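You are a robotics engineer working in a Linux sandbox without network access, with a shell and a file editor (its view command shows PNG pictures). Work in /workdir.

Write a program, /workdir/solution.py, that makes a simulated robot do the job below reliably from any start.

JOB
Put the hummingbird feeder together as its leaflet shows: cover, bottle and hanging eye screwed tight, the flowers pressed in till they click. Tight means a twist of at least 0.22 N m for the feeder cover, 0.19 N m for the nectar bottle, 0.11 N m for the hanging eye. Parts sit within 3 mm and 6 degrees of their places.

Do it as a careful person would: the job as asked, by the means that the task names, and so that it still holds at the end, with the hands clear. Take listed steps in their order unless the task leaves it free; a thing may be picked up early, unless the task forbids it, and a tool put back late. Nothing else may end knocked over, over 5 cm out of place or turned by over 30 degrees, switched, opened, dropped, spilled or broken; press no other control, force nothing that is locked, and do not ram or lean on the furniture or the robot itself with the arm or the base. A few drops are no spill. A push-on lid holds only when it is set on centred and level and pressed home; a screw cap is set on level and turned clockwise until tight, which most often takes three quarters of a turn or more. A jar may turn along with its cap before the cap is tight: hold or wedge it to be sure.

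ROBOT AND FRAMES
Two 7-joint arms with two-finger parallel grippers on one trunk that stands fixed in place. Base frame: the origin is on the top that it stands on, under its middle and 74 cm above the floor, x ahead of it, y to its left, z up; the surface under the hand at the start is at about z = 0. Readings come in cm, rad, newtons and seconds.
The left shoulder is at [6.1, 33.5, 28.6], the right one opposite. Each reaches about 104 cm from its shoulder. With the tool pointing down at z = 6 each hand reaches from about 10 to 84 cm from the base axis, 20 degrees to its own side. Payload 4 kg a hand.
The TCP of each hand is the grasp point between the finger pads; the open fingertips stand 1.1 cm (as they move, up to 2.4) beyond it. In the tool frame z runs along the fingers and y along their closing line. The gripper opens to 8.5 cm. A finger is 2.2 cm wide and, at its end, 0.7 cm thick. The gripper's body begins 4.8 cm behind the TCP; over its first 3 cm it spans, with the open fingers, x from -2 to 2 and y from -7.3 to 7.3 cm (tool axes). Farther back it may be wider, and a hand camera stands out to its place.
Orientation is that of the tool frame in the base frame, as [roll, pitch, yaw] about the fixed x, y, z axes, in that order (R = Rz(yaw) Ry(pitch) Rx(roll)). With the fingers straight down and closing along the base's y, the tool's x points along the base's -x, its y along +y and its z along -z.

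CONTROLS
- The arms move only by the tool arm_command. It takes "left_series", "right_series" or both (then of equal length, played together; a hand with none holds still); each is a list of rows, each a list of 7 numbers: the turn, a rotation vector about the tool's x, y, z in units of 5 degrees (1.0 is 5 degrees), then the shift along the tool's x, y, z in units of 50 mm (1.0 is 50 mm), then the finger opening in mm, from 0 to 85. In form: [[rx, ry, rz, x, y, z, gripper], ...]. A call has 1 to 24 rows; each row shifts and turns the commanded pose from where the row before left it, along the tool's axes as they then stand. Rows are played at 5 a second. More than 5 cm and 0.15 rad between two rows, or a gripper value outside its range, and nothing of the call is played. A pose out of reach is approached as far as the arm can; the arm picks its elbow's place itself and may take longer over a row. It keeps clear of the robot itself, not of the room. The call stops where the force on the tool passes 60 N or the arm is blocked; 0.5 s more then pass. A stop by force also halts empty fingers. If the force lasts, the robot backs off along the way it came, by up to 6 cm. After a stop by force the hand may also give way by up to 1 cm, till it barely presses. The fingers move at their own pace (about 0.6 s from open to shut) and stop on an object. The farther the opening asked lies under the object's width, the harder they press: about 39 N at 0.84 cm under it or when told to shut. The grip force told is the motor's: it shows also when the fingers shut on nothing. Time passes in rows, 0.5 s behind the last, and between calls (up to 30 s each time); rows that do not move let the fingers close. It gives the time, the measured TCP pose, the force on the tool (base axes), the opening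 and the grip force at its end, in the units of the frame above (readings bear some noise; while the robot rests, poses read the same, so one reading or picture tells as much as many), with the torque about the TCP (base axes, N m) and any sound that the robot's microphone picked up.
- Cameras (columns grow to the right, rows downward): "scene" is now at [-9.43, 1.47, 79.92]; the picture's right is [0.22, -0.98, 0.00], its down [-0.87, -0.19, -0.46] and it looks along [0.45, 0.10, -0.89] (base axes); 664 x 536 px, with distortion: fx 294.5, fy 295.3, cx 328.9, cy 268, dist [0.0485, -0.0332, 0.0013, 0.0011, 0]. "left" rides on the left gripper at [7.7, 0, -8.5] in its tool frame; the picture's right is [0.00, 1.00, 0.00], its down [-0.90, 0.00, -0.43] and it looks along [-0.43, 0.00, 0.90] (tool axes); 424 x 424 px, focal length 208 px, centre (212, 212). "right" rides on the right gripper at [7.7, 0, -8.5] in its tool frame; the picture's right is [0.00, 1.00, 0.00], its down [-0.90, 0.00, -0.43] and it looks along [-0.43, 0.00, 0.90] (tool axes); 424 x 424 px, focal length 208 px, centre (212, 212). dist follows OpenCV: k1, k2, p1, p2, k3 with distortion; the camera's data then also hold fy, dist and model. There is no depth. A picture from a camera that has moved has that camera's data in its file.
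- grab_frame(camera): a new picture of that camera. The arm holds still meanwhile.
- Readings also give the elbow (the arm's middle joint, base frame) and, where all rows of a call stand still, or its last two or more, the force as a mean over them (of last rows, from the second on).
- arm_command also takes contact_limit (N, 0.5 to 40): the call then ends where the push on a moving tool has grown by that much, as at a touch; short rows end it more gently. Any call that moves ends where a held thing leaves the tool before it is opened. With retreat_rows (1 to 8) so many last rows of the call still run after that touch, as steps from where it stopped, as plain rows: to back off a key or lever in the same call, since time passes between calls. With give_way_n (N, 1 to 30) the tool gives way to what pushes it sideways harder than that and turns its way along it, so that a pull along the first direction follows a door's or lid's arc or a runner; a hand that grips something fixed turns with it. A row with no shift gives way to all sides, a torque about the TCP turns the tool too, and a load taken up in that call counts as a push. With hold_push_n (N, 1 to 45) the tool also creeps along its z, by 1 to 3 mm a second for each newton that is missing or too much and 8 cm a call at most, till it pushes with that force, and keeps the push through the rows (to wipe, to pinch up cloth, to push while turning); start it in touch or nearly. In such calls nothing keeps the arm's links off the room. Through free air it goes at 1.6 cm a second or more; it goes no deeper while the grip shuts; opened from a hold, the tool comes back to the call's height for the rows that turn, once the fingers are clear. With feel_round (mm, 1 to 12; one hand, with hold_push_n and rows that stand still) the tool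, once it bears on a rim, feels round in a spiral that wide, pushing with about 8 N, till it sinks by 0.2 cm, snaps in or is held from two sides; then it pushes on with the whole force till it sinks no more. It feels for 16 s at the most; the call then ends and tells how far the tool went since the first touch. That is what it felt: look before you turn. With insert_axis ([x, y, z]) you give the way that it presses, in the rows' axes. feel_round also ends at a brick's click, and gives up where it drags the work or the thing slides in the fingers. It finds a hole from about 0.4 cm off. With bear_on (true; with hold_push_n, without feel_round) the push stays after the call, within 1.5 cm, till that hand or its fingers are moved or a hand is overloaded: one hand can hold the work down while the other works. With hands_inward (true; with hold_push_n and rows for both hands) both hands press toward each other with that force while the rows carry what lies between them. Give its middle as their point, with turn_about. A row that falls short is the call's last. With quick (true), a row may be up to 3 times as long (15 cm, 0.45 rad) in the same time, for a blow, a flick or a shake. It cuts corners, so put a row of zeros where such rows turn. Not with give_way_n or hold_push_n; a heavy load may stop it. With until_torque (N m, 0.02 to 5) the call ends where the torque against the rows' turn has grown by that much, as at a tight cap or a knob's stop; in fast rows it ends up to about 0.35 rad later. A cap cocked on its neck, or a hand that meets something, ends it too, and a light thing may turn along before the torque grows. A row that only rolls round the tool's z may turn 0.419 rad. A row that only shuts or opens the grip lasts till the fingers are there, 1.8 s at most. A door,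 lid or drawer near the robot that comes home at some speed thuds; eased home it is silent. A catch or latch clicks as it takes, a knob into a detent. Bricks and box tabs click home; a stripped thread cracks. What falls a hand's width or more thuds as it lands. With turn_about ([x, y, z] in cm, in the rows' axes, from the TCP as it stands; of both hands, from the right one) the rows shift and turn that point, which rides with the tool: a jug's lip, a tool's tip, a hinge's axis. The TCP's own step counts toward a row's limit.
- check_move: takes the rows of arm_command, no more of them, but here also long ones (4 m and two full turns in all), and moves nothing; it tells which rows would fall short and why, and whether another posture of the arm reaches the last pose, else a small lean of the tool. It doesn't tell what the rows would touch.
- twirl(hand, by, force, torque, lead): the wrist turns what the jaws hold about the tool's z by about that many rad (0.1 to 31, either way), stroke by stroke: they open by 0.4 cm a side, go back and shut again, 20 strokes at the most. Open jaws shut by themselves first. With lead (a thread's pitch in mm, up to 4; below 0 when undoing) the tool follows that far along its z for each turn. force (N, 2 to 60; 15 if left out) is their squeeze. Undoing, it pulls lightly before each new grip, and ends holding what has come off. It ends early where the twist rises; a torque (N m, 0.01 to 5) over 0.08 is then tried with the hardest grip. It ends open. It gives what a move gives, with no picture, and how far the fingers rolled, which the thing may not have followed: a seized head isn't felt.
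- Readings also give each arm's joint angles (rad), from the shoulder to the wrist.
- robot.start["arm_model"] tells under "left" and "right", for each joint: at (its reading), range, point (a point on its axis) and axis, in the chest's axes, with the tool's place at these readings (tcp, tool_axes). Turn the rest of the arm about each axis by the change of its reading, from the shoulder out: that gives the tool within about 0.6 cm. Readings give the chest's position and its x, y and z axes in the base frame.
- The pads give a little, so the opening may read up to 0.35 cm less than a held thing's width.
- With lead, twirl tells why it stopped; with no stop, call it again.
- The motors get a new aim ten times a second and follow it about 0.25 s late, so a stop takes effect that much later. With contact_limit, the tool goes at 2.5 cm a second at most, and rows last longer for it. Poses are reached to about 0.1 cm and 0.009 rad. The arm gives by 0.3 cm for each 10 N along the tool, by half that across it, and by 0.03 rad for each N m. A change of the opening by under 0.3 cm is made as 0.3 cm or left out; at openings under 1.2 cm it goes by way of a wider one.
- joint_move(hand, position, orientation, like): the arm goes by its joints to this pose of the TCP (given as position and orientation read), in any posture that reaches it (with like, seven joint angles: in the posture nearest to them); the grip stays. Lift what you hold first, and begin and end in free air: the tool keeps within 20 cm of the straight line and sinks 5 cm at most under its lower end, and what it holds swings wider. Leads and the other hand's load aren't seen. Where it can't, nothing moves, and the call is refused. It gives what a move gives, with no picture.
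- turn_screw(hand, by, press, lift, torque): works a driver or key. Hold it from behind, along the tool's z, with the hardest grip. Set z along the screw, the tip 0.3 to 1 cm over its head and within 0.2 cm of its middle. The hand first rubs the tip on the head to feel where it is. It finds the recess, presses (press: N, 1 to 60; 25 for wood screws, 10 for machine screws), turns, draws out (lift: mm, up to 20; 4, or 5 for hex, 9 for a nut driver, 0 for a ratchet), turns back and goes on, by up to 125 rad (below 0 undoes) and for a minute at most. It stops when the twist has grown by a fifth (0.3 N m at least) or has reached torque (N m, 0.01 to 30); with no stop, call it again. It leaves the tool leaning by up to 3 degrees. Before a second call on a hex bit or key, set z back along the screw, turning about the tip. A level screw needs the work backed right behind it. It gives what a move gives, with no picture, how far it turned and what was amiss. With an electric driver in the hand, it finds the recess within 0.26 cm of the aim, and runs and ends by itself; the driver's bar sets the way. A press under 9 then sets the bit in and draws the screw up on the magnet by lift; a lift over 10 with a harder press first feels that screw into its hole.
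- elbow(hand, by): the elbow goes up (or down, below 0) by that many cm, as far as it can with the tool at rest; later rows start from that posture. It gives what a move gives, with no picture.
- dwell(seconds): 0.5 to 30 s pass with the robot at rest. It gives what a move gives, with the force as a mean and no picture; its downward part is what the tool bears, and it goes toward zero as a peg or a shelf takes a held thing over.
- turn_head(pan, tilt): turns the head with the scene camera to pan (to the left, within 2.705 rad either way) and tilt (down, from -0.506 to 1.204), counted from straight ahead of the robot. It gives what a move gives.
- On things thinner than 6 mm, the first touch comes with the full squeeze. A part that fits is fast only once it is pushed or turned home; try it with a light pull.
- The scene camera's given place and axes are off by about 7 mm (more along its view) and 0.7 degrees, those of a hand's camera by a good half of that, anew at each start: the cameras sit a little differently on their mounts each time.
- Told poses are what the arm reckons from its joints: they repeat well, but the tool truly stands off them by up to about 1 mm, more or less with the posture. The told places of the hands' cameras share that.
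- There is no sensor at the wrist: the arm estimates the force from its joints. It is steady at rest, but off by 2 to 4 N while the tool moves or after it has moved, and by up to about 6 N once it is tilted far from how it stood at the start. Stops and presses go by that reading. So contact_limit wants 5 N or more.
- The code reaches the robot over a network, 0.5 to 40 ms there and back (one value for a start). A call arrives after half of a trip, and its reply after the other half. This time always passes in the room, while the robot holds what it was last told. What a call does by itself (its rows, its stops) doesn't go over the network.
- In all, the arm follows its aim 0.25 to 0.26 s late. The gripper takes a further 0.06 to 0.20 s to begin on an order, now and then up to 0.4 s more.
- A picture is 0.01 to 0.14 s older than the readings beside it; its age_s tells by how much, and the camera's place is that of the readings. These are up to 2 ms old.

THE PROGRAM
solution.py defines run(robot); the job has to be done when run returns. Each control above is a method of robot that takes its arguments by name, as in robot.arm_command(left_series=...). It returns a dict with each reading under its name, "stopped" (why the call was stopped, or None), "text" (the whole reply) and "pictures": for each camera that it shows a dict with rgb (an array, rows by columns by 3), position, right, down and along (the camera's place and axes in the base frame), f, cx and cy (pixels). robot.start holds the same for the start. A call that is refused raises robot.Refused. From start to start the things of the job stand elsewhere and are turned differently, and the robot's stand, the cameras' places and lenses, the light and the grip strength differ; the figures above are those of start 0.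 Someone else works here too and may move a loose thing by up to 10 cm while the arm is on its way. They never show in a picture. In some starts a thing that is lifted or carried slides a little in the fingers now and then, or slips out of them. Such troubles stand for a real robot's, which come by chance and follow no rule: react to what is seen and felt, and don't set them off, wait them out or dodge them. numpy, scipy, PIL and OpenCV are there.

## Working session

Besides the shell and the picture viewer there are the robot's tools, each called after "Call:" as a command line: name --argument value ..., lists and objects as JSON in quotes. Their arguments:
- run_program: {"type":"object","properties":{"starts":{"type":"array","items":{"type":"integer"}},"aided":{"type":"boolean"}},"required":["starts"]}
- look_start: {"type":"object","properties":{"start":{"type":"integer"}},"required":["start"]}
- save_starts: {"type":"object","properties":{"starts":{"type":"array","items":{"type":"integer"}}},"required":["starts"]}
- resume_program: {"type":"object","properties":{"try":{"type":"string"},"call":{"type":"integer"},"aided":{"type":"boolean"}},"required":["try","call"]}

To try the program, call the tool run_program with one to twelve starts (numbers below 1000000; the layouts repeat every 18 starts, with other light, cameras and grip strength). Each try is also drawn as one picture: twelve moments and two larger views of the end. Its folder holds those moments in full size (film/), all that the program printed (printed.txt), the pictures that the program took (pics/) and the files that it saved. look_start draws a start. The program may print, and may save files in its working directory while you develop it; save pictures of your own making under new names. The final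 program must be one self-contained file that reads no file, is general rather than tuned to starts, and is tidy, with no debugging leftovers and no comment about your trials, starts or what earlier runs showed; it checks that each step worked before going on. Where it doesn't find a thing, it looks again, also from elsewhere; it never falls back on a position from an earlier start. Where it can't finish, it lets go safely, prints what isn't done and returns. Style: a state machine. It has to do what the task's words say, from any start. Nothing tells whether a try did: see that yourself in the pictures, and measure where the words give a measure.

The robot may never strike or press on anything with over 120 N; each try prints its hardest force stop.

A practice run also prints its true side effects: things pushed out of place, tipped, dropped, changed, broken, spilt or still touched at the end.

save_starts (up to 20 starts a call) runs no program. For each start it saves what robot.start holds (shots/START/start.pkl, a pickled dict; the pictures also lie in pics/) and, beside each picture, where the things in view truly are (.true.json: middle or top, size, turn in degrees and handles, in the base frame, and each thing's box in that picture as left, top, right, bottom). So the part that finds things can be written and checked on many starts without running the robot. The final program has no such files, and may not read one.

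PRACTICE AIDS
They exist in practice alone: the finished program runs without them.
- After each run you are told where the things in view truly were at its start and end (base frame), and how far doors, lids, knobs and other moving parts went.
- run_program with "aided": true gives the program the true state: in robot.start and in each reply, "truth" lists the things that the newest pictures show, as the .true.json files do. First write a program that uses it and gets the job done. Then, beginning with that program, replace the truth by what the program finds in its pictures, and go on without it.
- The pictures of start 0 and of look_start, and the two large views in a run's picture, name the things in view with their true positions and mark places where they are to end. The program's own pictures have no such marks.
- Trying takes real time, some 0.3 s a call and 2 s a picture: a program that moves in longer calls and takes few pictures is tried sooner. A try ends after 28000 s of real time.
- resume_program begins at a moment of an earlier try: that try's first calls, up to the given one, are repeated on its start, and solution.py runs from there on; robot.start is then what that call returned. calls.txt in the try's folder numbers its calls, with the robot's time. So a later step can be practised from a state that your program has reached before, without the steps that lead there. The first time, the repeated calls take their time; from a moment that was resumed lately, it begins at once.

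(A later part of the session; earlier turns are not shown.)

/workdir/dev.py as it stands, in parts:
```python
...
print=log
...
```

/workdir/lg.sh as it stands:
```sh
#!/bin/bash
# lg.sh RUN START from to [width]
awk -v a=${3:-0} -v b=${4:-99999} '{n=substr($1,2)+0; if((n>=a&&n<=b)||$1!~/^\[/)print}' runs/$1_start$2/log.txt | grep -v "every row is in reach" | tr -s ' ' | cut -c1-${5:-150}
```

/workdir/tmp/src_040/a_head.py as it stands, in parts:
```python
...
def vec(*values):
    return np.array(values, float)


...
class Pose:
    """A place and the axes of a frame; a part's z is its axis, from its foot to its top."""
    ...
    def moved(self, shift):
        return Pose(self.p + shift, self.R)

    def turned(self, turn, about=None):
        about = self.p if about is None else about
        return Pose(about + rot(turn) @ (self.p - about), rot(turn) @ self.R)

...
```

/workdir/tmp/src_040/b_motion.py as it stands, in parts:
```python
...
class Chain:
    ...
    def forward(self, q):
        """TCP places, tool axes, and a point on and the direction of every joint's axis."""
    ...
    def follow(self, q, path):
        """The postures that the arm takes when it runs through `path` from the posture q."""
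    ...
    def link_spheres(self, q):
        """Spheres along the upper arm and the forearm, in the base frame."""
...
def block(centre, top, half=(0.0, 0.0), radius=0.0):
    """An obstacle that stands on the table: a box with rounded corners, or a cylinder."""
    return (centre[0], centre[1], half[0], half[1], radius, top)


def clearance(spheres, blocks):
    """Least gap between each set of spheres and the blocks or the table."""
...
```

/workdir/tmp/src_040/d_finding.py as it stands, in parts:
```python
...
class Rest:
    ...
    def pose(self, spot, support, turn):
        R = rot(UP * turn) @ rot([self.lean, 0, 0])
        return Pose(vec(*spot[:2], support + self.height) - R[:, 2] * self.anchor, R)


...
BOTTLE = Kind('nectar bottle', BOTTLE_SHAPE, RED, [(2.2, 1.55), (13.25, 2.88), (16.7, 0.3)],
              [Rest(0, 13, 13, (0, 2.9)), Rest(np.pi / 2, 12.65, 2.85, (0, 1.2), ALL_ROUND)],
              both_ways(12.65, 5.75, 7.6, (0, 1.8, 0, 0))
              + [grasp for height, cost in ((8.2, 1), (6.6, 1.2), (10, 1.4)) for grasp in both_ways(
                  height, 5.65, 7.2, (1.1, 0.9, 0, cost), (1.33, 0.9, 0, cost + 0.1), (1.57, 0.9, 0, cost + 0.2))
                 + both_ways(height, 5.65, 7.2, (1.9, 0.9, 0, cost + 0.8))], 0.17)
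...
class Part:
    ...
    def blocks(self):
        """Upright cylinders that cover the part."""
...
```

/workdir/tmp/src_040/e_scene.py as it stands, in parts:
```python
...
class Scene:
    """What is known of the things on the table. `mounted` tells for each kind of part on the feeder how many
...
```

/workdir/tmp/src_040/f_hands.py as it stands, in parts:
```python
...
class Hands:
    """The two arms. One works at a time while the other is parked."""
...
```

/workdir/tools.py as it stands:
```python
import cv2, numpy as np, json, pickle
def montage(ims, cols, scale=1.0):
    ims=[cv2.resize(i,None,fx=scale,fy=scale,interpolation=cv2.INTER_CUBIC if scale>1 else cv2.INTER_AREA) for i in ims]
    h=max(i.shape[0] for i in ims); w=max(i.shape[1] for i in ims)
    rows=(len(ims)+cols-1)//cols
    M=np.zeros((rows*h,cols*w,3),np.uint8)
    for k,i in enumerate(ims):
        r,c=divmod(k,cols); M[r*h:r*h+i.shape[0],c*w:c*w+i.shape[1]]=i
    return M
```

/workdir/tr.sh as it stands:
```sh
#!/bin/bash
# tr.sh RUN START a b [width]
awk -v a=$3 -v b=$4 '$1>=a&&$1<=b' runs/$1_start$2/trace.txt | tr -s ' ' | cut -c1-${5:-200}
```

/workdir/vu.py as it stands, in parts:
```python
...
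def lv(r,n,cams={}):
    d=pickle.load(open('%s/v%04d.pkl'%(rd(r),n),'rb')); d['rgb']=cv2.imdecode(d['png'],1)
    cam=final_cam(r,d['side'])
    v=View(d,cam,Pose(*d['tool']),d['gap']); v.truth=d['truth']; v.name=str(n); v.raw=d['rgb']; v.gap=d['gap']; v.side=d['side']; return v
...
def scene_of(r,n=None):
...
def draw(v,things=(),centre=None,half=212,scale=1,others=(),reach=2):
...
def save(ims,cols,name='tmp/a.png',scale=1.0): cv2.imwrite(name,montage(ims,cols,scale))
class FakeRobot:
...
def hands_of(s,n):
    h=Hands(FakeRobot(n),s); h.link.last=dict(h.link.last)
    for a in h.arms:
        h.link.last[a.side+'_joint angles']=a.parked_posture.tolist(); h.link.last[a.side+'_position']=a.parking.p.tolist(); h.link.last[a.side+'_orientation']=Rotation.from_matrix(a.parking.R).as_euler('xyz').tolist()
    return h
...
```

```bash
cd /workdir; ./lg.sh 040 109 626 700 160 | head -12; echo; ./lg.sh 040 111 385 430 220; ./tr.sh 040 111 405 470 250 | sed -E 's/ F\[.*gap/ gap/'; ./lg.sh 040 111 433 520 200 | grep -v noway | head -30
```

```text
[627 782s] step: look the table over
[661 835s] seen feeder [31.53 23.58 2.65] lean 0 moved 0.11 score 0.73
[661 835s] on feeder bottle [31.67 23.39 13.97] lean 1 share 0.04
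[661 835s] read ['perch ring', 'feeder cover'] {2: True, 1: True, 4: True, 3: True, 0: True}
[661 835s] stock bottle [30.16 -0.75 3.8 ] lean 90 0.63
[661 835s] stock moat [36.04 11.75 1.99] lean 0 0.87
[661 835s] stock eye [46.7 -1.77 1.61] lean 101 0.73
[661 835s] step: set the bottle in
[661 835s] seen bottle [30.16 -0.75 3.8 ] lean 90 moved 0.00 score 0.63
[665 850s] plan left nectar bottle tilt -1.10 h 8.20 cost 1.41 tool z [ 0.44 0.12 -0.89] to feeder
[665 850s] seen bottle [30.18 -0.9 3.77] lean 90 moved 0.16 score 0.70
[667 851s] seen bottle [30.19 -0.91 3.8 ] lean 90 moved 0.03 score 0.54

[390 545s] lowered [-0.07] at [-0.01 0.02 -0.07] tool z [-0.69 -0.69 -0.24]
[392 547s] step: screw the bottle tight
[396 551s] plan left nectar bottle tilt 0.00 h 12.65 cost 0.07 tool z [ 0. 0. -1.] to
[396 551s] seen feeder [26.52 8.48 2.6 ] lean 0 moved 0.07 score 0.72
[399 554s] seen feeder [26.53 8.49 2.56] lean 0 moved 0.04 score 0.73
[399 554s] on feeder bottle [26.5 8.45 13.69] lean 0 share 0.92
[406 562s] gap 5.76
[408 566s] push 8.00 rows 7 d [ 0.01 -0.04 -0.05] F [-3.4 -1.1 8.5] Tz 0.17 
[418 588s] push 8.00 rows 19 d [ 0.03 -0.01 -0.26] F [-1.4 -0.5 6.8] Tz 0.01 
[419 589s] room 0.60 of 1.50 q [ 0.63 0.22 -0.29 2.08 0.09 0.85 2.29] slack [ 0.21 -1. ] free [ 57.31 34.09 22.39 54.05 -11.26] other [-0.79 -0.01 0.18 1.83 0. 1.32 -2.46]
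[427 601s] room 0.00 of 6.58 q [ 1.85 1.04 1.94 2.12 -0.94 1.57 -1.75] slack [0.41] free [ 9.27 12.58 -8.26 20.9 20.68] other [-0.79 -0.01 0.18 1.83 0. 1.32 -2.46]
[428 602s] room -0.00 of -6.58 q [ 1.85 1.04 1.94 2.12 -0.94 1.57 -1.75] slack [0.4] free [ 9.89 13.27 -9.06 17.85 20.67] other [-0.79 -0.01 0.18 1.83 0. 1.32 -2.46]
[430 604s] noway left [26.58 8.41 25.8 ] -> [23. 58. 32.] no free way for the left arm cpu 1.36
[430 604s] noway left [26.58 8.41 25.8 ] -> [23. 58. 32.] no free way for the left arm cpu 2.76
[430 604s] setback: no free way for the left arm
[430 604s] step: recover
405 559.9 arm_c l n1 sum [-0.03 -0.07 -0.1 0.01 0.02 -0.02] g76 {} p[26.49 8.43 18.14] o[-3.14 -0.01 0.82] gap 7.68 Q[ 0.86 0.2 -0.02 2.09 0.02 0.85 -1.72]
406 561.5 arm_c l n1 sum [0. 0. 0. 0. 0. 0.] g0 {} p[26.46 8.42 18.16] o[-3.14 -0.01 0.82] gap 5.76 Q[ 0.86 0.2 -0.02 2.09 0.02 0.86 -1.72]
407 562.2 arm_c l n1 sum [-0.21 -0.63 -0.08 0.1 0. 0.01] g0 {} p[26.55 8.44 18.16] o[-3.14 -0.01 0.82] gap 5.76 Q[ 0.85 0.2 -0.02 2.09 0.01 0.86 -1.71]
408 566.1 arm_c l n7 sum [ 0. 0. 80.21 0. 0. 0. ] g0 {'hold_push_n': np.float64(8.0), 'until_torque': 0.45} p[26.56 8.4 18.11] o[-3.14 -0. -0.57] gap 5.76 Q[ 0.64 0.21 -0.27 2.09 0.07 0.85 -0.39]
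409 566.8 arm_c l n1 sum [ 0. 0. 0. 0. -0. -0.21] g0 {} p[26.53 8.39 18.11] o[-3.14 -0. -0.57] gap 5.76 Q[ 0.65 0.21 -0.27 2.09 0.08 0.85 -0.39]
410 567.9 arm_c l n1 sum [0. 0. 0. 0. 0. 0.] g76 {} p[26.58 8.41 17.99] o[ 3.14 -0. -0.57] gap 7.64 Q[ 0.64 0.22 -0.27 2.09 0.07 0.84 -0.38]
411 568.9 arm_c l n2 sum [ 0. 0. -18.51 0. 0. 0. ] g76 {} p[26.57 8.51 17.99] o[ 3.14 -0. -0.25] gap 7.64 Q[ 0.69 0.21 -0.21 2.09 0.06 0.84 -0.68]
412 570.2 arm_c l n4 sum [ 0.23 -0.06 -28.65 -0.03 0.12 -0.17] g76 {} p[26.56 8.28 18.1 ] o[-3.14 0. 0.25] gap 7.64 Q[ 0.76 0.21 -0.13 2.08 0.04 0.85 -1.17]
413 571.8 arm_c l n1 sum [0. 0. 0. 0. 0. 0.] g0 {} p[26.49 8.39 18.08] o[3.14 0. 0.25] gap 5.72 Q[ 0.76 0.21 -0.13 2.09 0.03 0.85 -1.16]
414 572.7 arm_c l n1 sum [0. 0. 0. 0. 0. 0.] g76 {} p[26.51 8.31 18.11] o[-3.13 0. 0.25] gap 7.64 Q[ 0.77 0.21 -0.13 2.08 0.04 0.86 -1.17]
415 574.0 arm_c l n4 sum [ 0. 0. -61.35 0. 0. 0. ] g76 {} p[26.51 8.33 18.12] o[-3.13 -0. 1.32] gap 7.64 Q[ 1.4 0.23 0.64 2.1 -0.18 0.87 -1.98]
416 575.4 arm_c l n4 sum [ -0.38 -0.28 -28.65 0.06 0.02 -0.04] g76 {} p[26.54 8.45 18.2 ] o[3.14 0. 1.82] gap 7.64 Q[ 1.48 0.23 0.73 2.11 -0.2 0.86 -2.46]
417 577.0 arm_c l n1 sum [0. 0. 0. 0. 0. 0.] g0 {} p[26.51 8.41 18.2 ] o[3.14 0.01 1.82] gap 5.72 Q[ 1.48 0.22 0.73 2.11 -0.19 0.86 -2.47]
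418 588.2 arm_c l n19 sum [ 0. 0. 291.42 0. 0. 0. ] g0 {'hold_push_n': np.float64(8.0), 'until_torque': 0.45} p[26.54 8.4 17.94] o[3.14 0. 3.02] gap 5.72 Q[ 0.63 0.22 -0.29 2.08 0.09 0.85 2.29]
419 589.0 arm_c l n1 sum [ 0. 0. 0. -0. 0. -0.16] g0 {} p[26.54 8.39 17.94] o[3.14 0. 3.02] gap 5.72 Q[ 0.63 0.22 -0.29 2.08 0.09 0.85 2.29]
420 589.9 arm_c l n1 sum [0. 0. 0. 0. 0. 0.] g76 {} p[26.54 8.38 17.83] o[-3.14 0.01 3.02] gap 7.64 Q[ 0.62 0.22 -0.29 2.09 0.09 0.84 2.29]
421 593.0 arm_c l n12 sum [ 0. 0. -189.96 0. 0. 0. ] g76 {} p[26.58 8.33 17.88] o[ 3.14 -0.01 0.06] gap 7.64 Q[ 1.94 0.56 1.52 2.13 -0.64 1.07 -0.15]
422 594.3 arm_c l n4 sum [ 0.11 -0.51 -28.65 -0.02 -0.07 -0.06] g76 {} p[26.57 8.43 17.88] o[3.14 0. 0.55] gap 7.64 Q[ 1.93 0.67 1.63 2.13 -0.73 1.18 -0.5 ]
423 595.9 arm_c l n1 sum [0. 0. 0. 0. 0. 0.] g0 {} p[26.58 8.42 17.9 ] o[-3.14 0. 0.55] gap 5.76 Q[ 1.93 0.67 1.63 2.12 -0.73 1.18 -0.5 ]
424 596.8 arm_c l n1 sum [0. 0. 0. 0. 0. 0.] g76 {} p[26.58 8.42 17.9 ] o[-3.14 0. 0.55] gap 7.64 Q[ 1.93 0.67 1.63 2.12 -0.73 1.18 -0.5 ]
425 598.2 arm_c l n4 sum [ 0. 0. -61.35 0. 0. 0. ] g76 {} p[26.5 8.47 17.91] o[-3.14 0. 1.62] gap 7.64 Q[ 1.89 0.93 1.85 2.13 -0.89 1.45 -1.34]
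426 599.5 arm_c l n4 sum [ -0.24 0.12 -28.65 -0.09 0.02 -0.03] g76 {} p[26.57 8.39 17.93] o[-3.14 0. 2.12] gap 7.64 Q[ 1.85 1.04 1.94 2.12 -0.94 1.57 -1.75]
427 601.1 arm_c l n1 sum [0. 0. 0. 0. 0. 0.] g0 {} p[26.55 8.36 17.95] o[-3.14 0. 2.12] gap 5.76 Q[ 1.85 1.04 1.94 2.12 -0.94 1.57 -1.75]
428 602.3 arm_c l n1 sum [0. 0. 0. 0. 0. 0.] g76 {} p[26.55 8.37 17.94] o[-3.14 0. 2.12] gap 7.64 Q[ 1.85 1.04 1.94 2.12 -0.94 1.57 -1.75]
429 603.1 arm_c l n1 sum [0. 0. 0. 0. 0. 0.] g76 {} p[26.55 8.36 17.94] o[-3.14 0. 2.12] gap 7.64 Q[ 1.85 1.04 1.94 2.12 -0.94 1.57 -1.75]
430 604.4 arm_c l n4 sum [ 0. 0. 0. 0. 0. -7.85] g76 {} p[26.58 8.41 25.8 ] o[3.14 0. 2.12] gap 7.64 Q[ 1.9 0.93 2.07 1.96 -0.79 1.7 -1.84]
431 608.3 arm_c l n1 sum [0. 0. 0. 0. 0. 0.] g85 {} p[26.59 8.43 25.79] o[3.14 0. 2.12] gap 8.52 Q[ 1.9 0.93 2.07 1.96 -0.79 1.7 -1.84]
432 609.4 arm_c l n3 sum [ 0. 0. 0. 0. 0. -4.5] g85 {} p[26.53 8.37 30.3 ] o[-3.14 0. 2.12] gap 8.52 Q[ 1.94 0.84 2.09 1.85 -0.72 1.74 -1.93]
434 636.2 arm_c l n24 sum [ -0.06 0.19 183.11 7.43 -1.9 5. ] g85 {} p[36.28 18.88 25.28] o[ 3.14 0. -1.07] gap 8.52 Q[ 1.37 0.19 1.11 1.93 -0.19 1.13 0.89]
435 638.9 arm_c l n11 sum [-0.03 0.02 83.92 -5.83 -1.5 2.3 ] g85 {} p[38.98 25.03 22.95] o[ 3.14 0. -2.54] gap 8.52 Q[ 0.91 0.2 0.81 1.97 -0.17 1.04 2.51]
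438 644.8 arm_c l n1 sum [0. 0. 0. 0. 0. 0.] g85 {} p[38.98 25.02 22.96] o[ 3.14 0. -2.54] gap 8.52 Q[ 0.92 0.2 0.81 1.97 -0.16 1.04 2.51]
439 659.8 joint l n1 sum [0 0 0 0 0 0] g0 {} p[23.02 57.95 32. ] o[-3.14 0. -2.85] gap 8.52 Q[-0.4 -0.02 0.57 1.84 0.01 1.32 -2.47]
440 660.5 arm_c l n1 sum [-0.09 -0. -0.2 0. 0.05 -0. ] g85 {} p[23.01 58.06 32.01] o[-3.14 0. -2.84] gap 8.52 Q[-0.4 -0.02 0.57 1.84 0.01 1.32 -2.48]
442 666.5 arm_c r n24 sum [ -0.27 -0.01 -160.07 -20. -9.39 -2.46] g85 {} p[ 43.41 -42.54 34.48] o[ 3.14 -0. -0.64] gap 8.52 Q[-0.43 0.19 -0.21 1.53 0.04 1.42 -0.44]
443 671.9 arm_c r n24 sum [ -0.15 0.02 -182.93 25.17 -15.16 3.99] g85 {} p[46.53 -6.83 30.37] o[-3.14 -0. 2.55] gap 8.52 Q[ 0.04 0.59 -0.97 1.3 0.48 1.49 1.58]
444 674.6 arm_c r n11 sum [ -0.02 0.02 -68.6 8.14 13.06 7.5 ] g85 {} p[39.03 7.03 22.82] o[-3.14 -0. -2.54] gap 8.52 Q[ 0.33 0.83 -1.15 1.32 0.74 1.45 2.31]
447 676.1 arm_c r n4 sum [ 0.06 22.69 -0.19 6.56 4.5 0.84] g85 {} p[30.89 6.98 22.95] o[-3.14 -0.4 -2.54] gap 8.52 Q[ 0.5 0.98 -1.14 1.09 0.56 1.79 2.28]
450 681.6 arm_c r n24 sum [-53.38 -10.83 175.68 -8.96 -1.79 -2.69] g85 {} p[37.37 -5.26 23.02] o[-3.13 -0.2 0.53] gap 8.52 Q[ 0.4 0.25 -0.43 1.89 0.2 0.84 -0.39]
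451 686.8 arm_c r n23 sum [-17.13 -10.83 175.12 7.4 4.2 0.52] g85 {} p[ 39.06 -17.06 22.99] o[ 3.14 0. -2.55] gap 8.52 Q[ 0.62 0.23 0.22 1.87 -0.06 1.05 -2.92]
454 696.9 arm_c r n24 sum [ -11.15 -8.94 -135.68 -7.91 1.66 -15.52] g85 {} p[35.69 -7.79 39.19] o[ 3.13 0.17 -0.16] gap 8.52 Q[ 0.55 0.27 -0.09 1.28 -0.09 1.71 -0.81]
455 702.2 arm_c r n24 sum [ -49.2 -12.28 -174.53 5.98 -7.43 -2.15] g85 {} p[27.08 3. 39.15] o[-3.14 0.39 3.01] gap 8.52 Q[ 0.73 0.25 -0.78 1.45 0.56 1.54 1.49]
456 704.7 arm_c r n10 sum [-21.46 -3.66 -48.44 5.29 3.33 5.34] g85 {} p[23.69 5.65 32.16] o[-3.14 0.45 -2.35] gap 8.52 Q[ 0.45 0.06 -0.88 1.88 0.36 0.86 2.43]
459 706.6 arm_c r n1 sum [0. 0. 0. 0. 0. 0.] g85 {} p[23.67 5.66 32.17] o[-3.14 0.45 -2.35] gap 8.52 Q[ 0.45 0.06 -0.88 1.88 0.36 0.86 2.43]
460 717.4 joint r n1 sum [0 0 0 0 0 0] g0 {} p[30.3 7.43 32.15] o[-3.14 0.45 -0.27] gap 8.52 Q[ 0.74 0.53 -0.06 1.19 -0.36 1.64 -1.05]
461 718.1 arm_c r n1 sum [-0.06 -0.17 -0.17 -0.02 -0.03 -0.04] g85 {} p[30.31 7.52 32.29] o[ 3.14 0.45 -0.26] gap 8.52 Q[ 0.74 0.54 -0.07 1.18 -0.36 1.66 -1.05]
464 723.3 arm_c r n5 sum [-0.5 26.05 -2.76 -5.05 0.1 8.93] g76 {} p[23.16 9.17 24.99] o[-3.13 -0.01 -0.21] gap 7.64 Q[ 1.16 0.39 -0.03 1.55 0.02 1.19 -1.41]
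467 724.6 arm_c r n3 sum [0. 0. 0. 3.5 0.04 4.21] g76 {} p[26.63 8.36 20.7 ] o[-3.14 0. -0.21] gap 7.64 Q[ 1.09 0.45 -0.02 1.61 0.01 1.08 -1.32]
469 725.7 arm_c r n1 sum [-0.22 0.07 -0.44 -0.09 -0.05 -0.03] g76 {} p[26.52 8.46 20.76] o[ 3.14 -0.01 -0.2 ] gap 7.64 Q[ 1.1 0.46 -0.02 1.6 0.02 1.09 -1.32]
470 727.8 arm_c r n8 sum [ 0.19 -0.22 0.13 0.03 0.02 2.83] g76 {'contact_limit': 8} p[26.56 8.46 17.97] o[-3.14 -0. -0.2 ] gap 7.64 Q[ 1.09 0.49 -0.02 1.65 0.01 1. -1.32]
[462 718s] seen feeder [26.61 8.44 2.65] lean 0 moved 0.05 score 0.72
[462 718s] on feeder bottle [26.6 8.42 13.56] lean 0 share 0.96
[462 718s] read ['perch ring', 'feeder cover', 'nectar bottle'] {3: True, 2: True, 4: True, 0: True, 1: True}
[462 718s] stock moat [ 34.01 -17.19 1.97] lean 0 0.93
[462 718s] stock eye [ 33.89 -22.59 1.61] lean 101 0.84
[462 718s] step: screw the bottle tight
[466 723s] plan right nectar bottle tilt 0.00 h 12.65 cost 0.02 tool z [ 0. 0. -1.] to
[466 723s] seen feeder [26.55 8.46 2.6 ] lean 0 moved 0.09 score 0.76
[468 725s] seen feeder [26.57 8.43 2.59] lean 0 moved 0.04 score 0.75
[468 725s] on feeder bottle [26.56 8.42 13.46] lean 0 share 0.92
[477 734s] gap 5.76
[479 737s] push 8.00 rows 7 d [-0.12 -0.02 -0.08] F [-1.2 -3.8 7.7] Tz 0.10 
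[489 762s] push 10.73 rows 23 d [ 0.03 0.03 -0.33] F [-1.3 -1.9 9.1] Tz 0.13 
[499 780s] push 16.73 rows 23 d [-0.07 0.01 -0.13] F [-0.9 -1.4 1.4] Tz -0.17 stopped in row 8 (right hand):
[501 783s] push 16.73 rows 18 d [-0.19 0.37 -0.07] F [0.8 0. 2.2] Tz 0.01 stopped in row 4 (right hand):
[504 786s] turned 2.53
[510 794s] seen feeder [26.27 8.78 2.64] lean 0 moved 0.47 score 0.68
[510 794s] on feeder bottle [26.31 8.81 13.12] lean 0 share 0.87
[510 794s] step: put the ant moat over the stud
[510 794s] seen moat [ 34.01 -17.19 1.97] lean 0 moved 0.00 score 0.93
[518 811s] plan left ant moat tilt 0.00 h 1.50 cost 0.28 tool z [-0. 0. -1.] to feeder
[518 811s] seen moat [ 34.03 -17.07 2. ] lean 0 moved 0.13 score 0.92
[520 812s] seen moat [ 34.04 -17.09 1.98] lean 0 moved 0.04 score 0.91
```

```bash
cd /workdir; grep -l "elbow(" *.py runs/*/calls.txt 2>/dev/null | head; sed -n '419,423p' runs/040_start111/calls.txt | cut -c1-200; cat > u38.py <<'EOF'
from vu import *
import re
# how far the posture drifts from the best one in screwing, and how well follow() predicts rolls
for f in sorted(glob.glob('runs/0[34][069]_start*/trace.txt')):
    n=int(f.split('start')[1].split('/')[0]); h=Hands(FakeRobot(n),Scene()); prev={}
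    out=[]
    for l in open(f):
        m=re.match(r'(\d+) \S+ (\S+) (\w) n\d+ sum \[(.*?)\] g(\d+) .* Q\[(.*?)\]',l)
        if not m: continue
        s,q=vec(*m[4].split()),vec(*m[6].split()); a=h.arms[m[3]=='r']
        if m[3] in prev and abs(s[2])>15 and np.abs(s[[0,1,3,4,5]]).max()<.01:
            q0=prev[m[3]]; p,R,_,_=a.chain.forward(q0); here=Pose(p[0],R[0]); p1,R1,pts,_=a.chain.forward(q)
            ang=np.radians(s[2]) if 'stopped' not in l else None
            if ang:
                c=int(np.ceil(abs(ang)/.3)); Q=a.chain.follow(q0,[here.turned(here.axis*ang*k/c) for k in range(1,c+1)])
                e=np.linalg.norm(a.chain.forward(Q[-1])[2][0,3]-pts[0,3])
                if e>6: out.append('%s%s %.0f e%.0f q2 %.2f>%.2f q3 %.2f>%.2f(%.2f)'%(m[1],m[3],s[2],e,q0[1],q[1],q0[2],q[2],Q[-1,2]))
        prev[m[3]]=q
    if out: print(f[5:17],*out,sep=' | ')
EOF
python3 u38.py
```

```text
419 589.0 s arm_command
420 589.9 s arm_command
421 593.0 s arm_command
422 594.3 s arm_command
423 595.9 s arm_command
039_start100 | 154r -61 e8 q2 0.95>1.08 q3 -0.01>-0.77(-0.26) | 402r -61 e8 q2 0.88>1.06 q3 -0.32>-1.07(-0.54) | 408r -207 e7 q2 0.85>1.09 q3 0.03>-1.15(-0.73)
039_start101 | 835r -61 e9 q2 0.49>0.63 q3 0.02>-0.81(-0.25) | 1033l -151 e23 q2 0.08>0.62 q3 0.69>1.84(0.91) | 1039l -151 e14 q2 0.11>0.64 q3 1.01>1.85(1.56) | 1064l -151 e15 q2 0.09>0.38 q3 0.04>1.65(0.21) | 1070l -151 e20 q2 0.10>0.62 q3 0.86>1.84(1.23) | 1103r -151 e11 q2 0.43>0.58 q3 0.41>-0.92(-0.17)
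039_start102 | 378r -190 e8 q2 0.48>0.77 q3 0.10>-1.12(-0.74) | 516l -151 e11 q2 0.11>0.24 q3 -0.35>1.46(-0.14) | 522l -151 e22 q2 0.10>0.65 q3 0.81>1.85(1.15) | 528l -151 e13 q2 0.12>0.66 q3 1.01>1.85(1.59) | 553l -151 e16 q2 0.10>0.40 q3 -0.04>1.64(0.15) | 559l -151 e20 q2 0.10>0.62 q3 0.84>1.82(1.20) | 593r -151 e12 q2 0.44>0.58 q3 0.56>-0.91(-0.03)
039_start105 | 132r -74 e11 q2 0.81>0.93 q3 0.26>-0.69(-0.08) | 400r -207 e11 q2 0.68>1.08 q3 0.02>-1.38(-0.85) | 540r -151 e15 q2 0.64>0.89 q3 0.42>-1.19(-0.19) | 546r -151 e10 q2 0.63>0.91 q3 -0.04>-1.20(-0.64)
039_start107 | 147r -61 e9 q2 0.81>0.95 q3 0.01>-0.75(-0.27) | 391r -70 e6 q2 0.68>0.72 q3 0.29>-0.41(-0.01) | 395r -61 e10 q2 0.74>1.02 q3 -0.53>-1.28(-0.78) | 411r -207 e9 q2 0.69>1.10 q3 -0.15>-1.40(-1.01) | 535r -151 e15 q2 0.64>0.87 q3 0.44>-1.15(-0.17) | 541r -151 e8 q2 0.62>0.85 q3 0.01>-1.10(-0.60)
039_start90/ | 153r -61 e8 q2 0.95>1.09 q3 -0.03>-0.78(-0.28) | 159r -173 e10 q2 0.96>1.17 q3 0.27>-1.01(-0.43) | 391r -156 e9 q2 0.86>0.98 q3 0.45>-0.83(-0.14) | 538r -151 e11 q2 0.88>0.92 q3 0.76>-0.78(0.27)
039_start91/ | 155r -61 e8 q2 0.95>1.07 q3 -0.01>-0.77(-0.26) | 161r -190 e7 q2 0.96>1.10 q3 0.33>-0.81(-0.44) | 404r -61 e7 q2 0.83>0.95 q3 -0.03>-0.79(-0.27) | 410r -224 e7 q2 0.85>1.01 q3 0.36>-0.94(-0.50)
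039_start92/ | 230r -74 e10 q2 0.95>1.07 q3 0.22>-0.72(-0.08) | 236r -173 e9 q2 0.96>1.14 q3 0.30>-0.93(-0.40) | 492r -207 e7 q2 0.85>1.09 q3 0.02>-1.16(-0.74) | 617r -151 e7 q2 0.82>0.92 q3 0.33>-0.80(-0.18)
039_start93/ | 398l -190 e19 q2 0.24>0.51 q3 -0.51>1.48(0.07) | 408l -156 e15 q2 0.20>0.60 q3 0.40>1.57(0.93) | 412l -61 e6 q2 0.73>0.83 q3 1.68>1.78(1.88) | 509l -151 e7 q2 0.13>0.13 q3 -0.72>1.18(-0.45) | 515l -151 e22 q2 0.09>0.61 q3 0.67>1.83(0.92) | 536l -151 e15 q2 0.09>0.38 q3 0.04>1.65(0.21) | 542l -151 e19 q2 0.10>0.61 q3 0.85>1.83(1.21) | 572r -151 e15 q2 0.46>0.60 q3 0.72>-0.98(0.12)
039_start95/ | 458r -190 e7 q2 0.49>0.83 q3 -0.10>-1.24(-0.95) | 468r -224 e9 q2 0.50>0.99 q3 -0.15>-1.47(-1.15) | 638r -151 e11 q2 0.41>0.59 q3 0.35>-0.98(-0.22)
039_start98/ | 154r -61 e8 q2 0.95>1.08 q3 -0.03>-0.78(-0.28) | 160r -173 e8 q2 0.96>1.14 q3 0.23>-0.93(-0.47) | 449r -104 e14 q2 0.86>1.07 q3 0.27>-1.08(-0.13) | 571r -151 e7 q2 0.83>0.94 q3 0.30>-0.82(-0.20)
040_start108 | 163r -61 e8 q2 0.94>1.08 q3 -0.03>-0.78(-0.28) | 374r -156 e7 q2 0.84>1.00 q3 0.15>-0.91(-0.44) | 558r -151 e11 q2 0.86>0.93 q3 0.67>-0.78(0.17)
040_start109 | 161r -61 e8 q2 0.94>1.09 q3 -0.09>-0.83(-0.34) | 720r -61 e7 q2 0.85>0.97 q3 -0.04>-0.81(-0.27) | 726r -207 e8 q2 0.85>1.04 q3 0.28>-1.01(-0.50) | 840r -151 e7 q2 0.83>0.91 q3 0.40>-0.73(-0.11)
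040_start110 | 245r -74 e10 q2 0.95>1.07 q3 0.22>-0.72(-0.08) | 251r -173 e10 q2 0.96>1.15 q3 0.29>-0.97(-0.41) | 532r -207 e7 q2 0.84>1.08 q3 0.02>-1.16(-0.74) | 663r -151 e12 q2 0.88>0.94 q3 0.74>-0.82(0.25)
040_start111 | 421l -190 e19 q2 0.22>0.56 q3 -0.29>1.52(0.27) | 603l -151 e12 q2 0.09>0.27 q3 -0.26>1.54(-0.09) | 609l -151 e21 q2 0.09>0.62 q3 0.87>1.84(1.20) | 635l -151 e12 q2 0.09>0.30 q3 -0.03>1.58(0.14) | 641l -151 e22 q2 0.09>0.65 q3 0.83>1.86(1.14) | 675r -151 e14 q2 0.46>0.59 q3 0.67>-0.94(0.07)
040_start113 | 439r -224 e9 q2 0.49>0.90 q3 0.02>-1.33(-0.98) | 613r -151 e14 q2 0.46>0.59 q3 0.67>-0.95(0.07)
040_start115 | 608l -151 e13 q2 0.06>0.31 q3 0.04>1.65(0.16) | 614l -151 e23 q2 0.07>0.66 q3 0.96>1.89(1.26) | 620l -151 e17 q2 0.08>0.67 q3 1.09>1.90(1.60) | 647r -151 e13 q2 0.48>0.57 q3 0.72>-0.89(0.11)
040_start116 | 166r -61 e8 q2 0.94>1.07 q3 -0.02>-0.77(-0.27) | 172r -173 e8 q2 0.95>1.14 q3 0.24>-0.93(-0.46) | 422r -61 e8 q2 0.84>0.97 q3 -0.07>-0.84(-0.30) | 428r -207 e8 q2 0.85>1.05 q3 0.26>-1.07(-0.53)
040_start118 | 156r -61 e9 q2 0.94>1.07 q3 0.00>-0.76(-0.25) | 162r -207 e10 q2 0.97>1.18 q3 0.40>-1.02(-0.44) | 395r -61 e8 q2 0.86>1.04 q3 -0.31>-1.07(-0.54) | 401r -207 e8 q2 0.84>1.11 q3 0.04>-1.21(-0.73)
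040_start119 | 447r -224 e9 q2 0.48>0.90 q3 0.02>-1.34(-0.97) | 791r -151 e11 q2 0.41>0.57 q3 0.41>-0.92(-0.16)
040_start123 | 195r -224 e6 q2 0.81>1.05 q3 0.28>-1.00(-0.71) | 205r -207 e6 q2 0.81>1.14 q3 -0.03>-1.16(-0.91) | 445r -207 e11 q2 0.68>1.10 q3 -0.03>-1.42(-0.90) | 452r 309 e6 q2 1.25>0.74 q3 -1.70>-0.51(-0.89) | 462r 309 e7 q2 1.26>0.74 q3 -1.70>-0.51(-0.90) | 595r -151 e14 q2 0.65>0.86 q3 0.47>-1.12(-0.14) | 601r -151 e10 q2 0.63>0.91 q3 -0.03>-1.23(-0.64)
040_start124 | 436r -74 e11 q2 0.48>0.63 q3 0.17>-0.85(-0.15) | 452r -224 e13 q2 0.50>0.89 q3 0.26>-1.29(-0.74) | 572l -151 e11 q2 0.10>0.26 q3 -0.27>1.52(-0.08) | 578l -151 e22 q2 0.09>0.66 q3 0.86>1.88(1.18) | 611r -151 e14 q2 0.47>0.58 q3 0.75>-0.93(0.14)
040_start125 | 157r -61 e10 q2 0.80>0.94 q3 0.04>-0.73(-0.24) | 410r -87 e8 q2 0.68>0.76 q3 0.27>-0.63(-0.11) | 420r -224 e10 q2 0.67>1.02 q3 0.17>-1.26(-0.78) | 554r -151 e14 q2 0.63>0.84 q3 0.46>-1.09(-0.15) | 560r -151 e6 q2 0.61>0.79 q3 0.06>-0.95(-0.55) | 566r -151 e6 q2 0.64>0.90 q3 -0.27>-1.22(-0.88)
```

```bash
cd /workdir; cat > u39.py <<'EOF'
from vu import *
import re
s=scene_of('040_start111',427); h=hands_of(s,111); a=h.arms[0]
q=vec(1.85,1.04,1.94,2.12,-0.94,1.57,-1.75)
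L=a.chain.link_spheres(q[None]); print(L[0])
for b in s.blocks()+[block((0,0),80,radius=4),block(a.other.chain.points[0],34,radius=5.5)]:
    c=clearance(L,[b])[0]
    if c<3: print(np.array(b),c)
# nearest approach of any link to the column over all runs
best=[]
for f in sorted(glob.glob('runs/0[234]*_start*/trace.txt')):
    for l in open(f):
        m=re.match(r'(\d+) \S+ (\S+) (\w) .* Q\[(.*?)\]',l)
        if not m: continue
        q=vec(*m[4].split())
        if abs(q[2])<1: continue
        a=h.arms[m[3]=='r']; L=a.chain.link_spheres(q[None])[0]; d=np.hypot(L[:,0],L[:,1]); k=d.argmin(); best.append((round(d[k],1),f[5:17],m[1],m[3],str(L[k,:3])))
best.sort(); [print(b) for b in best[:200:10]]
EOF
python3 u39.py; sed -n '/^class Table/,/def support/p' src/d_finding.py
```

```text
[[ 4.22 24.   33.77  5.3 ]
 [ 2.49 17.36 37.67  5.3 ]
 [ 0.75 10.72 41.56  5.3 ]
 [-0.99  4.08 45.46  5.3 ]
 [-2.72 -2.56 49.36  5.3 ]
 [ 4.64  0.21 49.24  5.3 ]
 [10.15  2.28 49.15  5.3 ]
 [15.67  4.35 49.06  5.3 ]
 [21.19  6.42 48.97  5.3 ]
 [26.71  8.5  48.88  5.3 ]]
[ 0.  0.  0.  0.  4. 80.] -5.830164358666354
(np.float64(3.4), '040_start111', '425', 'l', '[-3.41  0.2  53.24]')
(np.float64(4.5), '039_start93/', '414', 'l', '[-3.62  2.72 56.2 ]')
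(np.float64(6.6), '040_start124', '579', 'l', '[ 2.62  6.04 57.72]')
(np.float64(6.9), '039_start101', '1028', 'l', '[ 3.    6.23 57.93]')
(np.float64(7.3), '039_start101', '1035', 'l', '[ 2.97  6.69 58.34]')
(np.float64(8.0), '040_start111', '422', 'l', '[-2.21  7.65 61.16]')
(np.float64(9.6), '039_start93/', '399', 'l', '[-2.12  9.37 62.45]')
(np.float64(11.3), '040_start111', '421', 'l', '[-1.18 11.24 63.89]')
(np.float64(15.6), '040_start111', '636', 'l', '[ 4.79 14.86 64.03]')
(np.float64(17.0), '040_start124', '574', 'l', '[ 5.3  16.19 64.78]')
(np.float64(21.1), '039_start102', '516', 'l', '[12.76 16.82 63.7 ]')
(np.float64(21.7), '039_start106', '88', 'r', '[ 10.88 -18.81  67.9 ]')
(np.float64(23.3), '039_start93/', '511', 'l', '[14.   18.58 64.18]')
(np.float64(23.9), '040_start124', '582', 'l', '[14.41 19.1  64.27]')
(np.float64(24.1), '039_start93/', '521', 'l', '[14.63 19.1  64.2 ]')
(np.float64(24.2), '039_start102', '562', 'l', '[14.77 19.19 64.2 ]')
(np.float64(24.3), '040_start111', '645', 'l', '[14.52 19.49 64.24]')
(np.float64(24.6), '040_start115', '625', 'l', '[18.19 16.58 61.59]')
(np.float64(25.2), '039_start93/', '522', 'l', '[18.79 16.85 64.4 ]')
(np.float64(25.4), '040_start111', '650', 'l', '[18.89 16.95 64.43]')
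class Table:
    """The board, what is fixed on it, and the zones round it that the arms keep out of."""

    def __init__(self, views):
        xs, ys = np.arange(0, 75, 0.25), np.arange(-50, 75, 0.25)
        teal = mosaic(views, TEAL, xs, ys, BOARD_TOP)
        inner, outer = (cv2.boxFilter(teal, -1, tuple((8 * (BOARD_HALF[::-1] + rim) + 1).astype(int)), normalize=False,
                                      borderType=cv2.BORDER_CONSTANT) for rim in (0, 1))
        i, j = np.unravel_index((2 * inner - outer).argmax(), teal.shape)
        self.board, share = fit(BOARD_SHAPE, Pose(vec(xs[i], ys[j], BOARD_TOP), np.eye(3)), [1, 1, *[1e-3] * 4], views)
        if share < 0.05:
            raise Setback('the board is not in sight')
        self.leaflet, _ = fit(LEAFLET_SHAPE, self.board.moved(vec(17.7, 0, -BOARD_TOP)), [0.1, 3, *[1e-3] * 4], views,
                              reaches=(30, 20, 10, 5, 3))
        self.holder = Part(HOLDER, self.board.moved(vec(11.5, -30, 0)))
        self.sleeves = [Part(SLEEVE, self.board.moved(vec(-7.05, 12.5 + 5 * k, 0))) for k in range(5)]
        self.deck = None
        x, y = self.board.p[:2]
        self.area = (0, y - 46), (x + 32, y + 46)
        self.surroundings = [block((x + ahead, y + left), top, half) for (ahead, left), top, half in KEEP_OUT]
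        self.surroundings += [block(self.leaflet.p + [low / 2 + 10, 0, 0], top, (10, 21))
                              for low, top in pairwise((0, 1.5, 3, 4.5, 6, 8, 10, 12, 15, 18, 21, 24, 27))]
        peg = block((x + 2.5, y - 31), 2.5, radius=0.3)
        self.blocks = self.surroundings + [block((x, y), BOARD_TOP, BOARD_HALF), peg]

    def support(self, point, kind=None):
```

View /workdir/runs/040_start111/film.png

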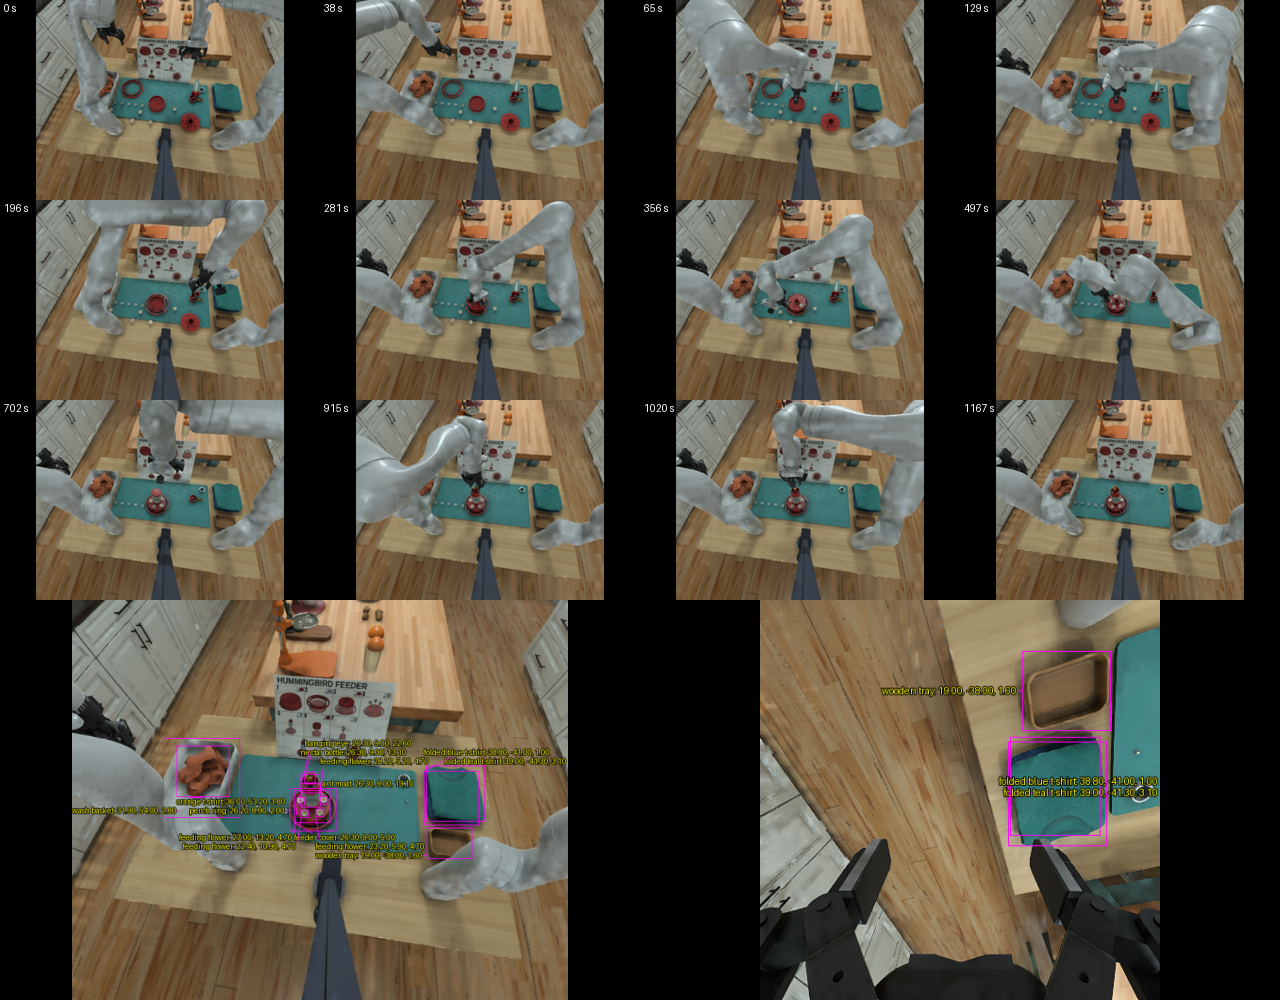

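```bash
cd /workdir; sed -n '/^def likeness/,$p' src/d_finding.py; cat > u40.py <<'EOF'
from vu import *
r='040_start109'; s=scene_of(r,424); s.loose=[p for p in s.loose if p.kind is not BOTTLE]
print(s.feeder.pose.p)
ims=[]
for n in (424,426):
    v=lv(r,n); print(v.pose.p,v.pose.axis); ims.append(draw(v,[s.feeder.thing],scale=1.6))
    ims.append(draw(v,[(s.feeder.kind.shape,s.feeder.pose.moved(vec(-.59,.05,0)))],scale=1.6))
save(ims,2)
EOF
python3 u40.py; ./tr.sh 040 109 396 404 200
```

```text
def likeness(thing, views, others=(), marks=range(HIDDEN), unseen=0.0):
    """How well the views show the thing's colours where they should be: 1 is perfect."""
    results = [view.contrast([thing, *others]) for view in views]
    means = [np.average([result[colour][0] for result in results if colour in result],
                        weights=[result[colour][1] for result in results if colour in result])
             for colour in marks if any(colour in result for result in results)]
    return (np.mean(means) + np.min(means)) / 2 if means else unseen


# Zones beside and behind the board that hold other things: middle from the board's, top, half the size.
KEEP_OUT = [((0, 50), 11.5, (19, 13.3)), ((8, -47.3), 3.6, (11.5, 9.2)), ((-11.9, -44), 3.3, (4.6, 6.5)),
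            ((62, -8), 17, (30, 41)), ((62, -8), 42, (21, 41))]


class Table:
    """The board, what is fixed on it, and the zones round it that the arms keep out of."""

    def __init__(self, views):
        xs, ys = np.arange(0, 75, 0.25), np.arange(-50, 75, 0.25)
        teal = mosaic(views, TEAL, xs, ys, BOARD_TOP)
        inner, outer = (cv2.boxFilter(teal, -1, tuple((8 * (BOARD_HALF[::-1] + rim) + 1).astype(int)), normalize=False,
                                      borderType=cv2.BORDER_CONSTANT) for rim in (0, 1))
        i, j = np.unravel_index((2 * inner - outer).argmax(), teal.shape)
        self.board, share = fit(BOARD_SHAPE, Pose(vec(xs[i], ys[j], BOARD_TOP), np.eye(3)), [1, 1, *[1e-3] * 4], views)
        if share < 0.05:
            raise Setback('the board is not in sight')
        self.leaflet, _ = fit(LEAFLET_SHAPE, self.board.moved(vec(17.7, 0, -BOARD_TOP)), [0.1, 3, *[1e-3] * 4], views,
                              reaches=(30, 20, 10, 5, 3))
        self.holder = Part(HOLDER, self.board.moved(vec(11.5, -30, 0)))
        self.sleeves = [Part(SLEEVE, self.board.moved(vec(-7.05, 12.5 + 5 * k, 0))) for k in range(5)]
        self.deck = None
        x, y = self.board.p[:2]
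        self.area = (0, y - 46), (x + 32, y + 46)
        self.surroundings = [block((x + ahead, y + left), top, half) for (ahead, left), top, half in KEEP_OUT]
        self.surroundings += [block(self.leaflet.p + [low / 2 + 10, 0, 0], top, (10, 21))
                              for low, top in pairwise((0, 1.5, 3, 4.5, 6, 8, 10, 12, 15, 18, 21, 24, 27))]
        peg = block((x + 2.5, y - 31), 2.5, radius=0.3)
        self.blocks = self.surroundings + [block((x, y), BOARD_TOP, BOARD_HALF), peg]

    def support(self, point, kind=None):
        """The height of what bears a part at this point; `deck` is the middle of the mounted cover's top."""
        if kind in (FLOWER, MOAT, EYE) and self.deck is not None and flat_distance(point, self.deck) < COVER.radius:
            return self.deck[2]
        if kind is FLOWER and any(flat_distance(point, sleeve.middle) < 0.5 for sleeve in self.sleeves):
            return BOARD_TOP + SLEEVE_FLOOR
        return BOARD_TOP if (np.abs(point[:2] - self.board.p[:2]) < BOARD_HALF).all() else TABLE_TOP

    def is_open(self, spot):
        return clearance(np.array([[*spot[:2], 1.0, 0.0]]), self.surroundings) > 0


def measure(part, views, table, others=(), reaches=(8, 5, 3, 2)):
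    """Fits the part near its pose; it is taken to rest flat wherever the pictures agree with that."""
    kind = part.kind
    rest = min(kind.rests, key=lambda rest: abs(rest.lean - part.pose.lean))
    shape, to_anchor = shifted(kind.shape, -UP * rest.anchor), Pose(UP * rest.anchor, np.eye(3))
    start = part.pose @ to_anchor
    across = np.cross(UP, start.axis) if 0.5 < rest.lean < 2.5 else start.R[:, 0]
    flat = rest.pose(start.p, table.support(start.p, kind), bearing(across)) @ to_anchor
    firm_spread, tips = [2, 2, 0.03, 0.005, 0.005, 0.5], kind.steadiness < 1
    loose, share = fit(shape, flat, [2, 2, 0.6, 0.2, 0.2, 0.5] if tips else firm_spread, views, others,
                       start if tips else flat, reaches=reaches)
    flat = Pose(vec(*loose.p[:2], table.support(loose.p, kind) + rest.height), flat.R)
    firm, firm_share = fit(shape, flat, firm_spread, views, others, loose, reaches=(4, 3, 2))
    if share < firm_share + kind.steadiness * (1 if np.linalg.norm(loose.axis - firm.axis) > 0.1 else 2):
        loose, share = firm, firm_share
    sunk = TABLE_TOP - min(loose.place(points)[:, 2].min() for _, points in shape)
    sight = views[-1].pose.p - loose.p
    pose = loose.moved(sight * max(sunk, 0) / max(sight[2], 5)) @ to_anchor.inverse()
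    return Part(kind, pose, likeness((kind.shape, pose), views, others, kind.marks) * (0.5 + share / 2))


def search(kind, views, table, known, area, count=6, floor=0.6, scenery=None):
    """The parts of this kind that the views show in the area, resting at about the height `floor`, the clearest
    first. They are not looked for where the `scenery` shows, which is the known parts unless it is given."""
    found, scenery = [], (scenery or [part.thing for part in known]) + [(LEAFLET_SHAPE, table.leaflet)]
    for rest in kind.rests:
        height = floor + rest.height + 0.5 * kind.radius * np.sin(rest.lean)
        for spot in list(filter(table.is_open, spots(views, kind.colour, rest.band, height, area, scenery)))[:count]:
            guesses = [Part(kind, rest.pose(spot, table.support(spot, kind), turn)) for turn in rest.turns]
            near = clearest(views, guesses[0], 3)
            others = [part.thing for part in known if flat_distance(part.middle, spot) < 22]
            guesses.sort(key=lambda guess: -likeness(guess.thing, near[:2], others))
            found += [measure(guess, near, table, others) for guess in guesses[:2] if near]
    return distinct([part for part in found if part.score > DOUBTFUL * kind.least_score])


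def distinct(finds):
    """The finds, the clearest first, without those that lie where a clearer one does."""
    finds = sorted(finds, key=lambda part: -part.credit)
    return [part for k, part in enumerate(finds)
            if all(flat_distance(part.middle, better.middle) > 1.5 * part.kind.radius for better in finds[:k])]


def around(point, reach):
    return point[:2] - reach, point[:2] + reach


[31.31 23.55  0.86]
[38.3  18.44 25.23] [-0.45  0.79 -0.42]
[35.01 15.75 22.29] [-0.45  0.79 -0.42]
397 554.3 arm_c r n1 sum [ 0.18 0.34 0.08 -0.57 -0.01 0.93] g0 {} p[34.33 25.99 9.26] o[ 3.14 -0.57 0.07] F[ 0.3 -0.6 -0.5] T[-0.03 0.13 0.08] gap 2.43 Q[ 1.4 0.93 0.05 1.28 0.67 0.9 -1.72]
398 555.0 arm_c r n1 sum [ 0.04 -0.29 0.03 -0.02 0.05 0.04] g0 {} p[34.31 25.92 9.19] o[-3.14 -0.56 0.07] F[-0.1 -0.9 0.3] T[-0.07 0.17 0.06] gap 2.43 Q[ 1.39 0.92 0.04 1.28 0.67 0.89 -1.71]
399 555.7 arm_c r n1 sum [-0.17 0.32 -0.12 0.03 -0.01 -0. ] g0 {} p[34.32 25.93 9.19] o[-3.14 -0.56 0.07] F[-0.7 -1.1 0.5] T[-0.07 0.11 0.13] gap 2.43 Q[ 1.39 0.92 0.04 1.28 0.67 0.89 -1.71]
400 558.4 arm_c r n11 sum [-0.08 0.22 -0.07 -1.14 -0.01 1.85] g0 {'contact_limit': 6.0} p[34.38 25.94 7.63] o[ 3.14 -0.57 0.07] F[-2.3 -0.7 2.3] T[-0.09 0.13 0.11] gap 2.43 stopped in row 11 (right ha
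401 560.9 arm_c r n10 sum [0. 0. 0. 0. 0. 0.] g0 {'hold_push_n': 16, 'insert_axis': [-0.5388, -0.0013, 0.8424]} p[34.37 25.95 7.51] o[-3.14 -0.57 0.07] F[-5.4 -5.8 14.3] T[-0.1 0.24 0.12] gap 2.43 Q[ 
402 561.6 arm_c r n1 sum [ 0. 0. 0. 0.17 -0. -0.27] g0 {} p[34.37 25.95 7.51] o[-3.14 -0.57 0.07] F[-3.2 -3.3 9.9] T[-0.05 0.18 0.15] gap 2.43 Q[ 1.4 0.95 0.06 1.29 0.68 0.86 -1.74]
403 562.9 arm_c r n1 sum [0. 0. 0. 0. 0. 0.] g36 {} p[34.37 25.93 7.5 ] o[-3.14 -0.57 0.07] F[-1.8 -1.1 1.1] T[-0.05 0.12 0.13] gap 3.6 Q[ 1.4 0.95 0.06 1.29 0.68 0.86 -1.74]
404 564.2 arm_c r n4 sum [ 0. 0. 0. 0. 0. -4.5] g36 {} p[31.97 25.73 10.58] o[ 3.14 -0.57 0.07] F[-0.8 -1.6 -0.2] T[0.31 0.04 0.11] gap 3.6 Q[ 1.44 0.9 0.06 1.29 0.66 0.93 -1.74]
```

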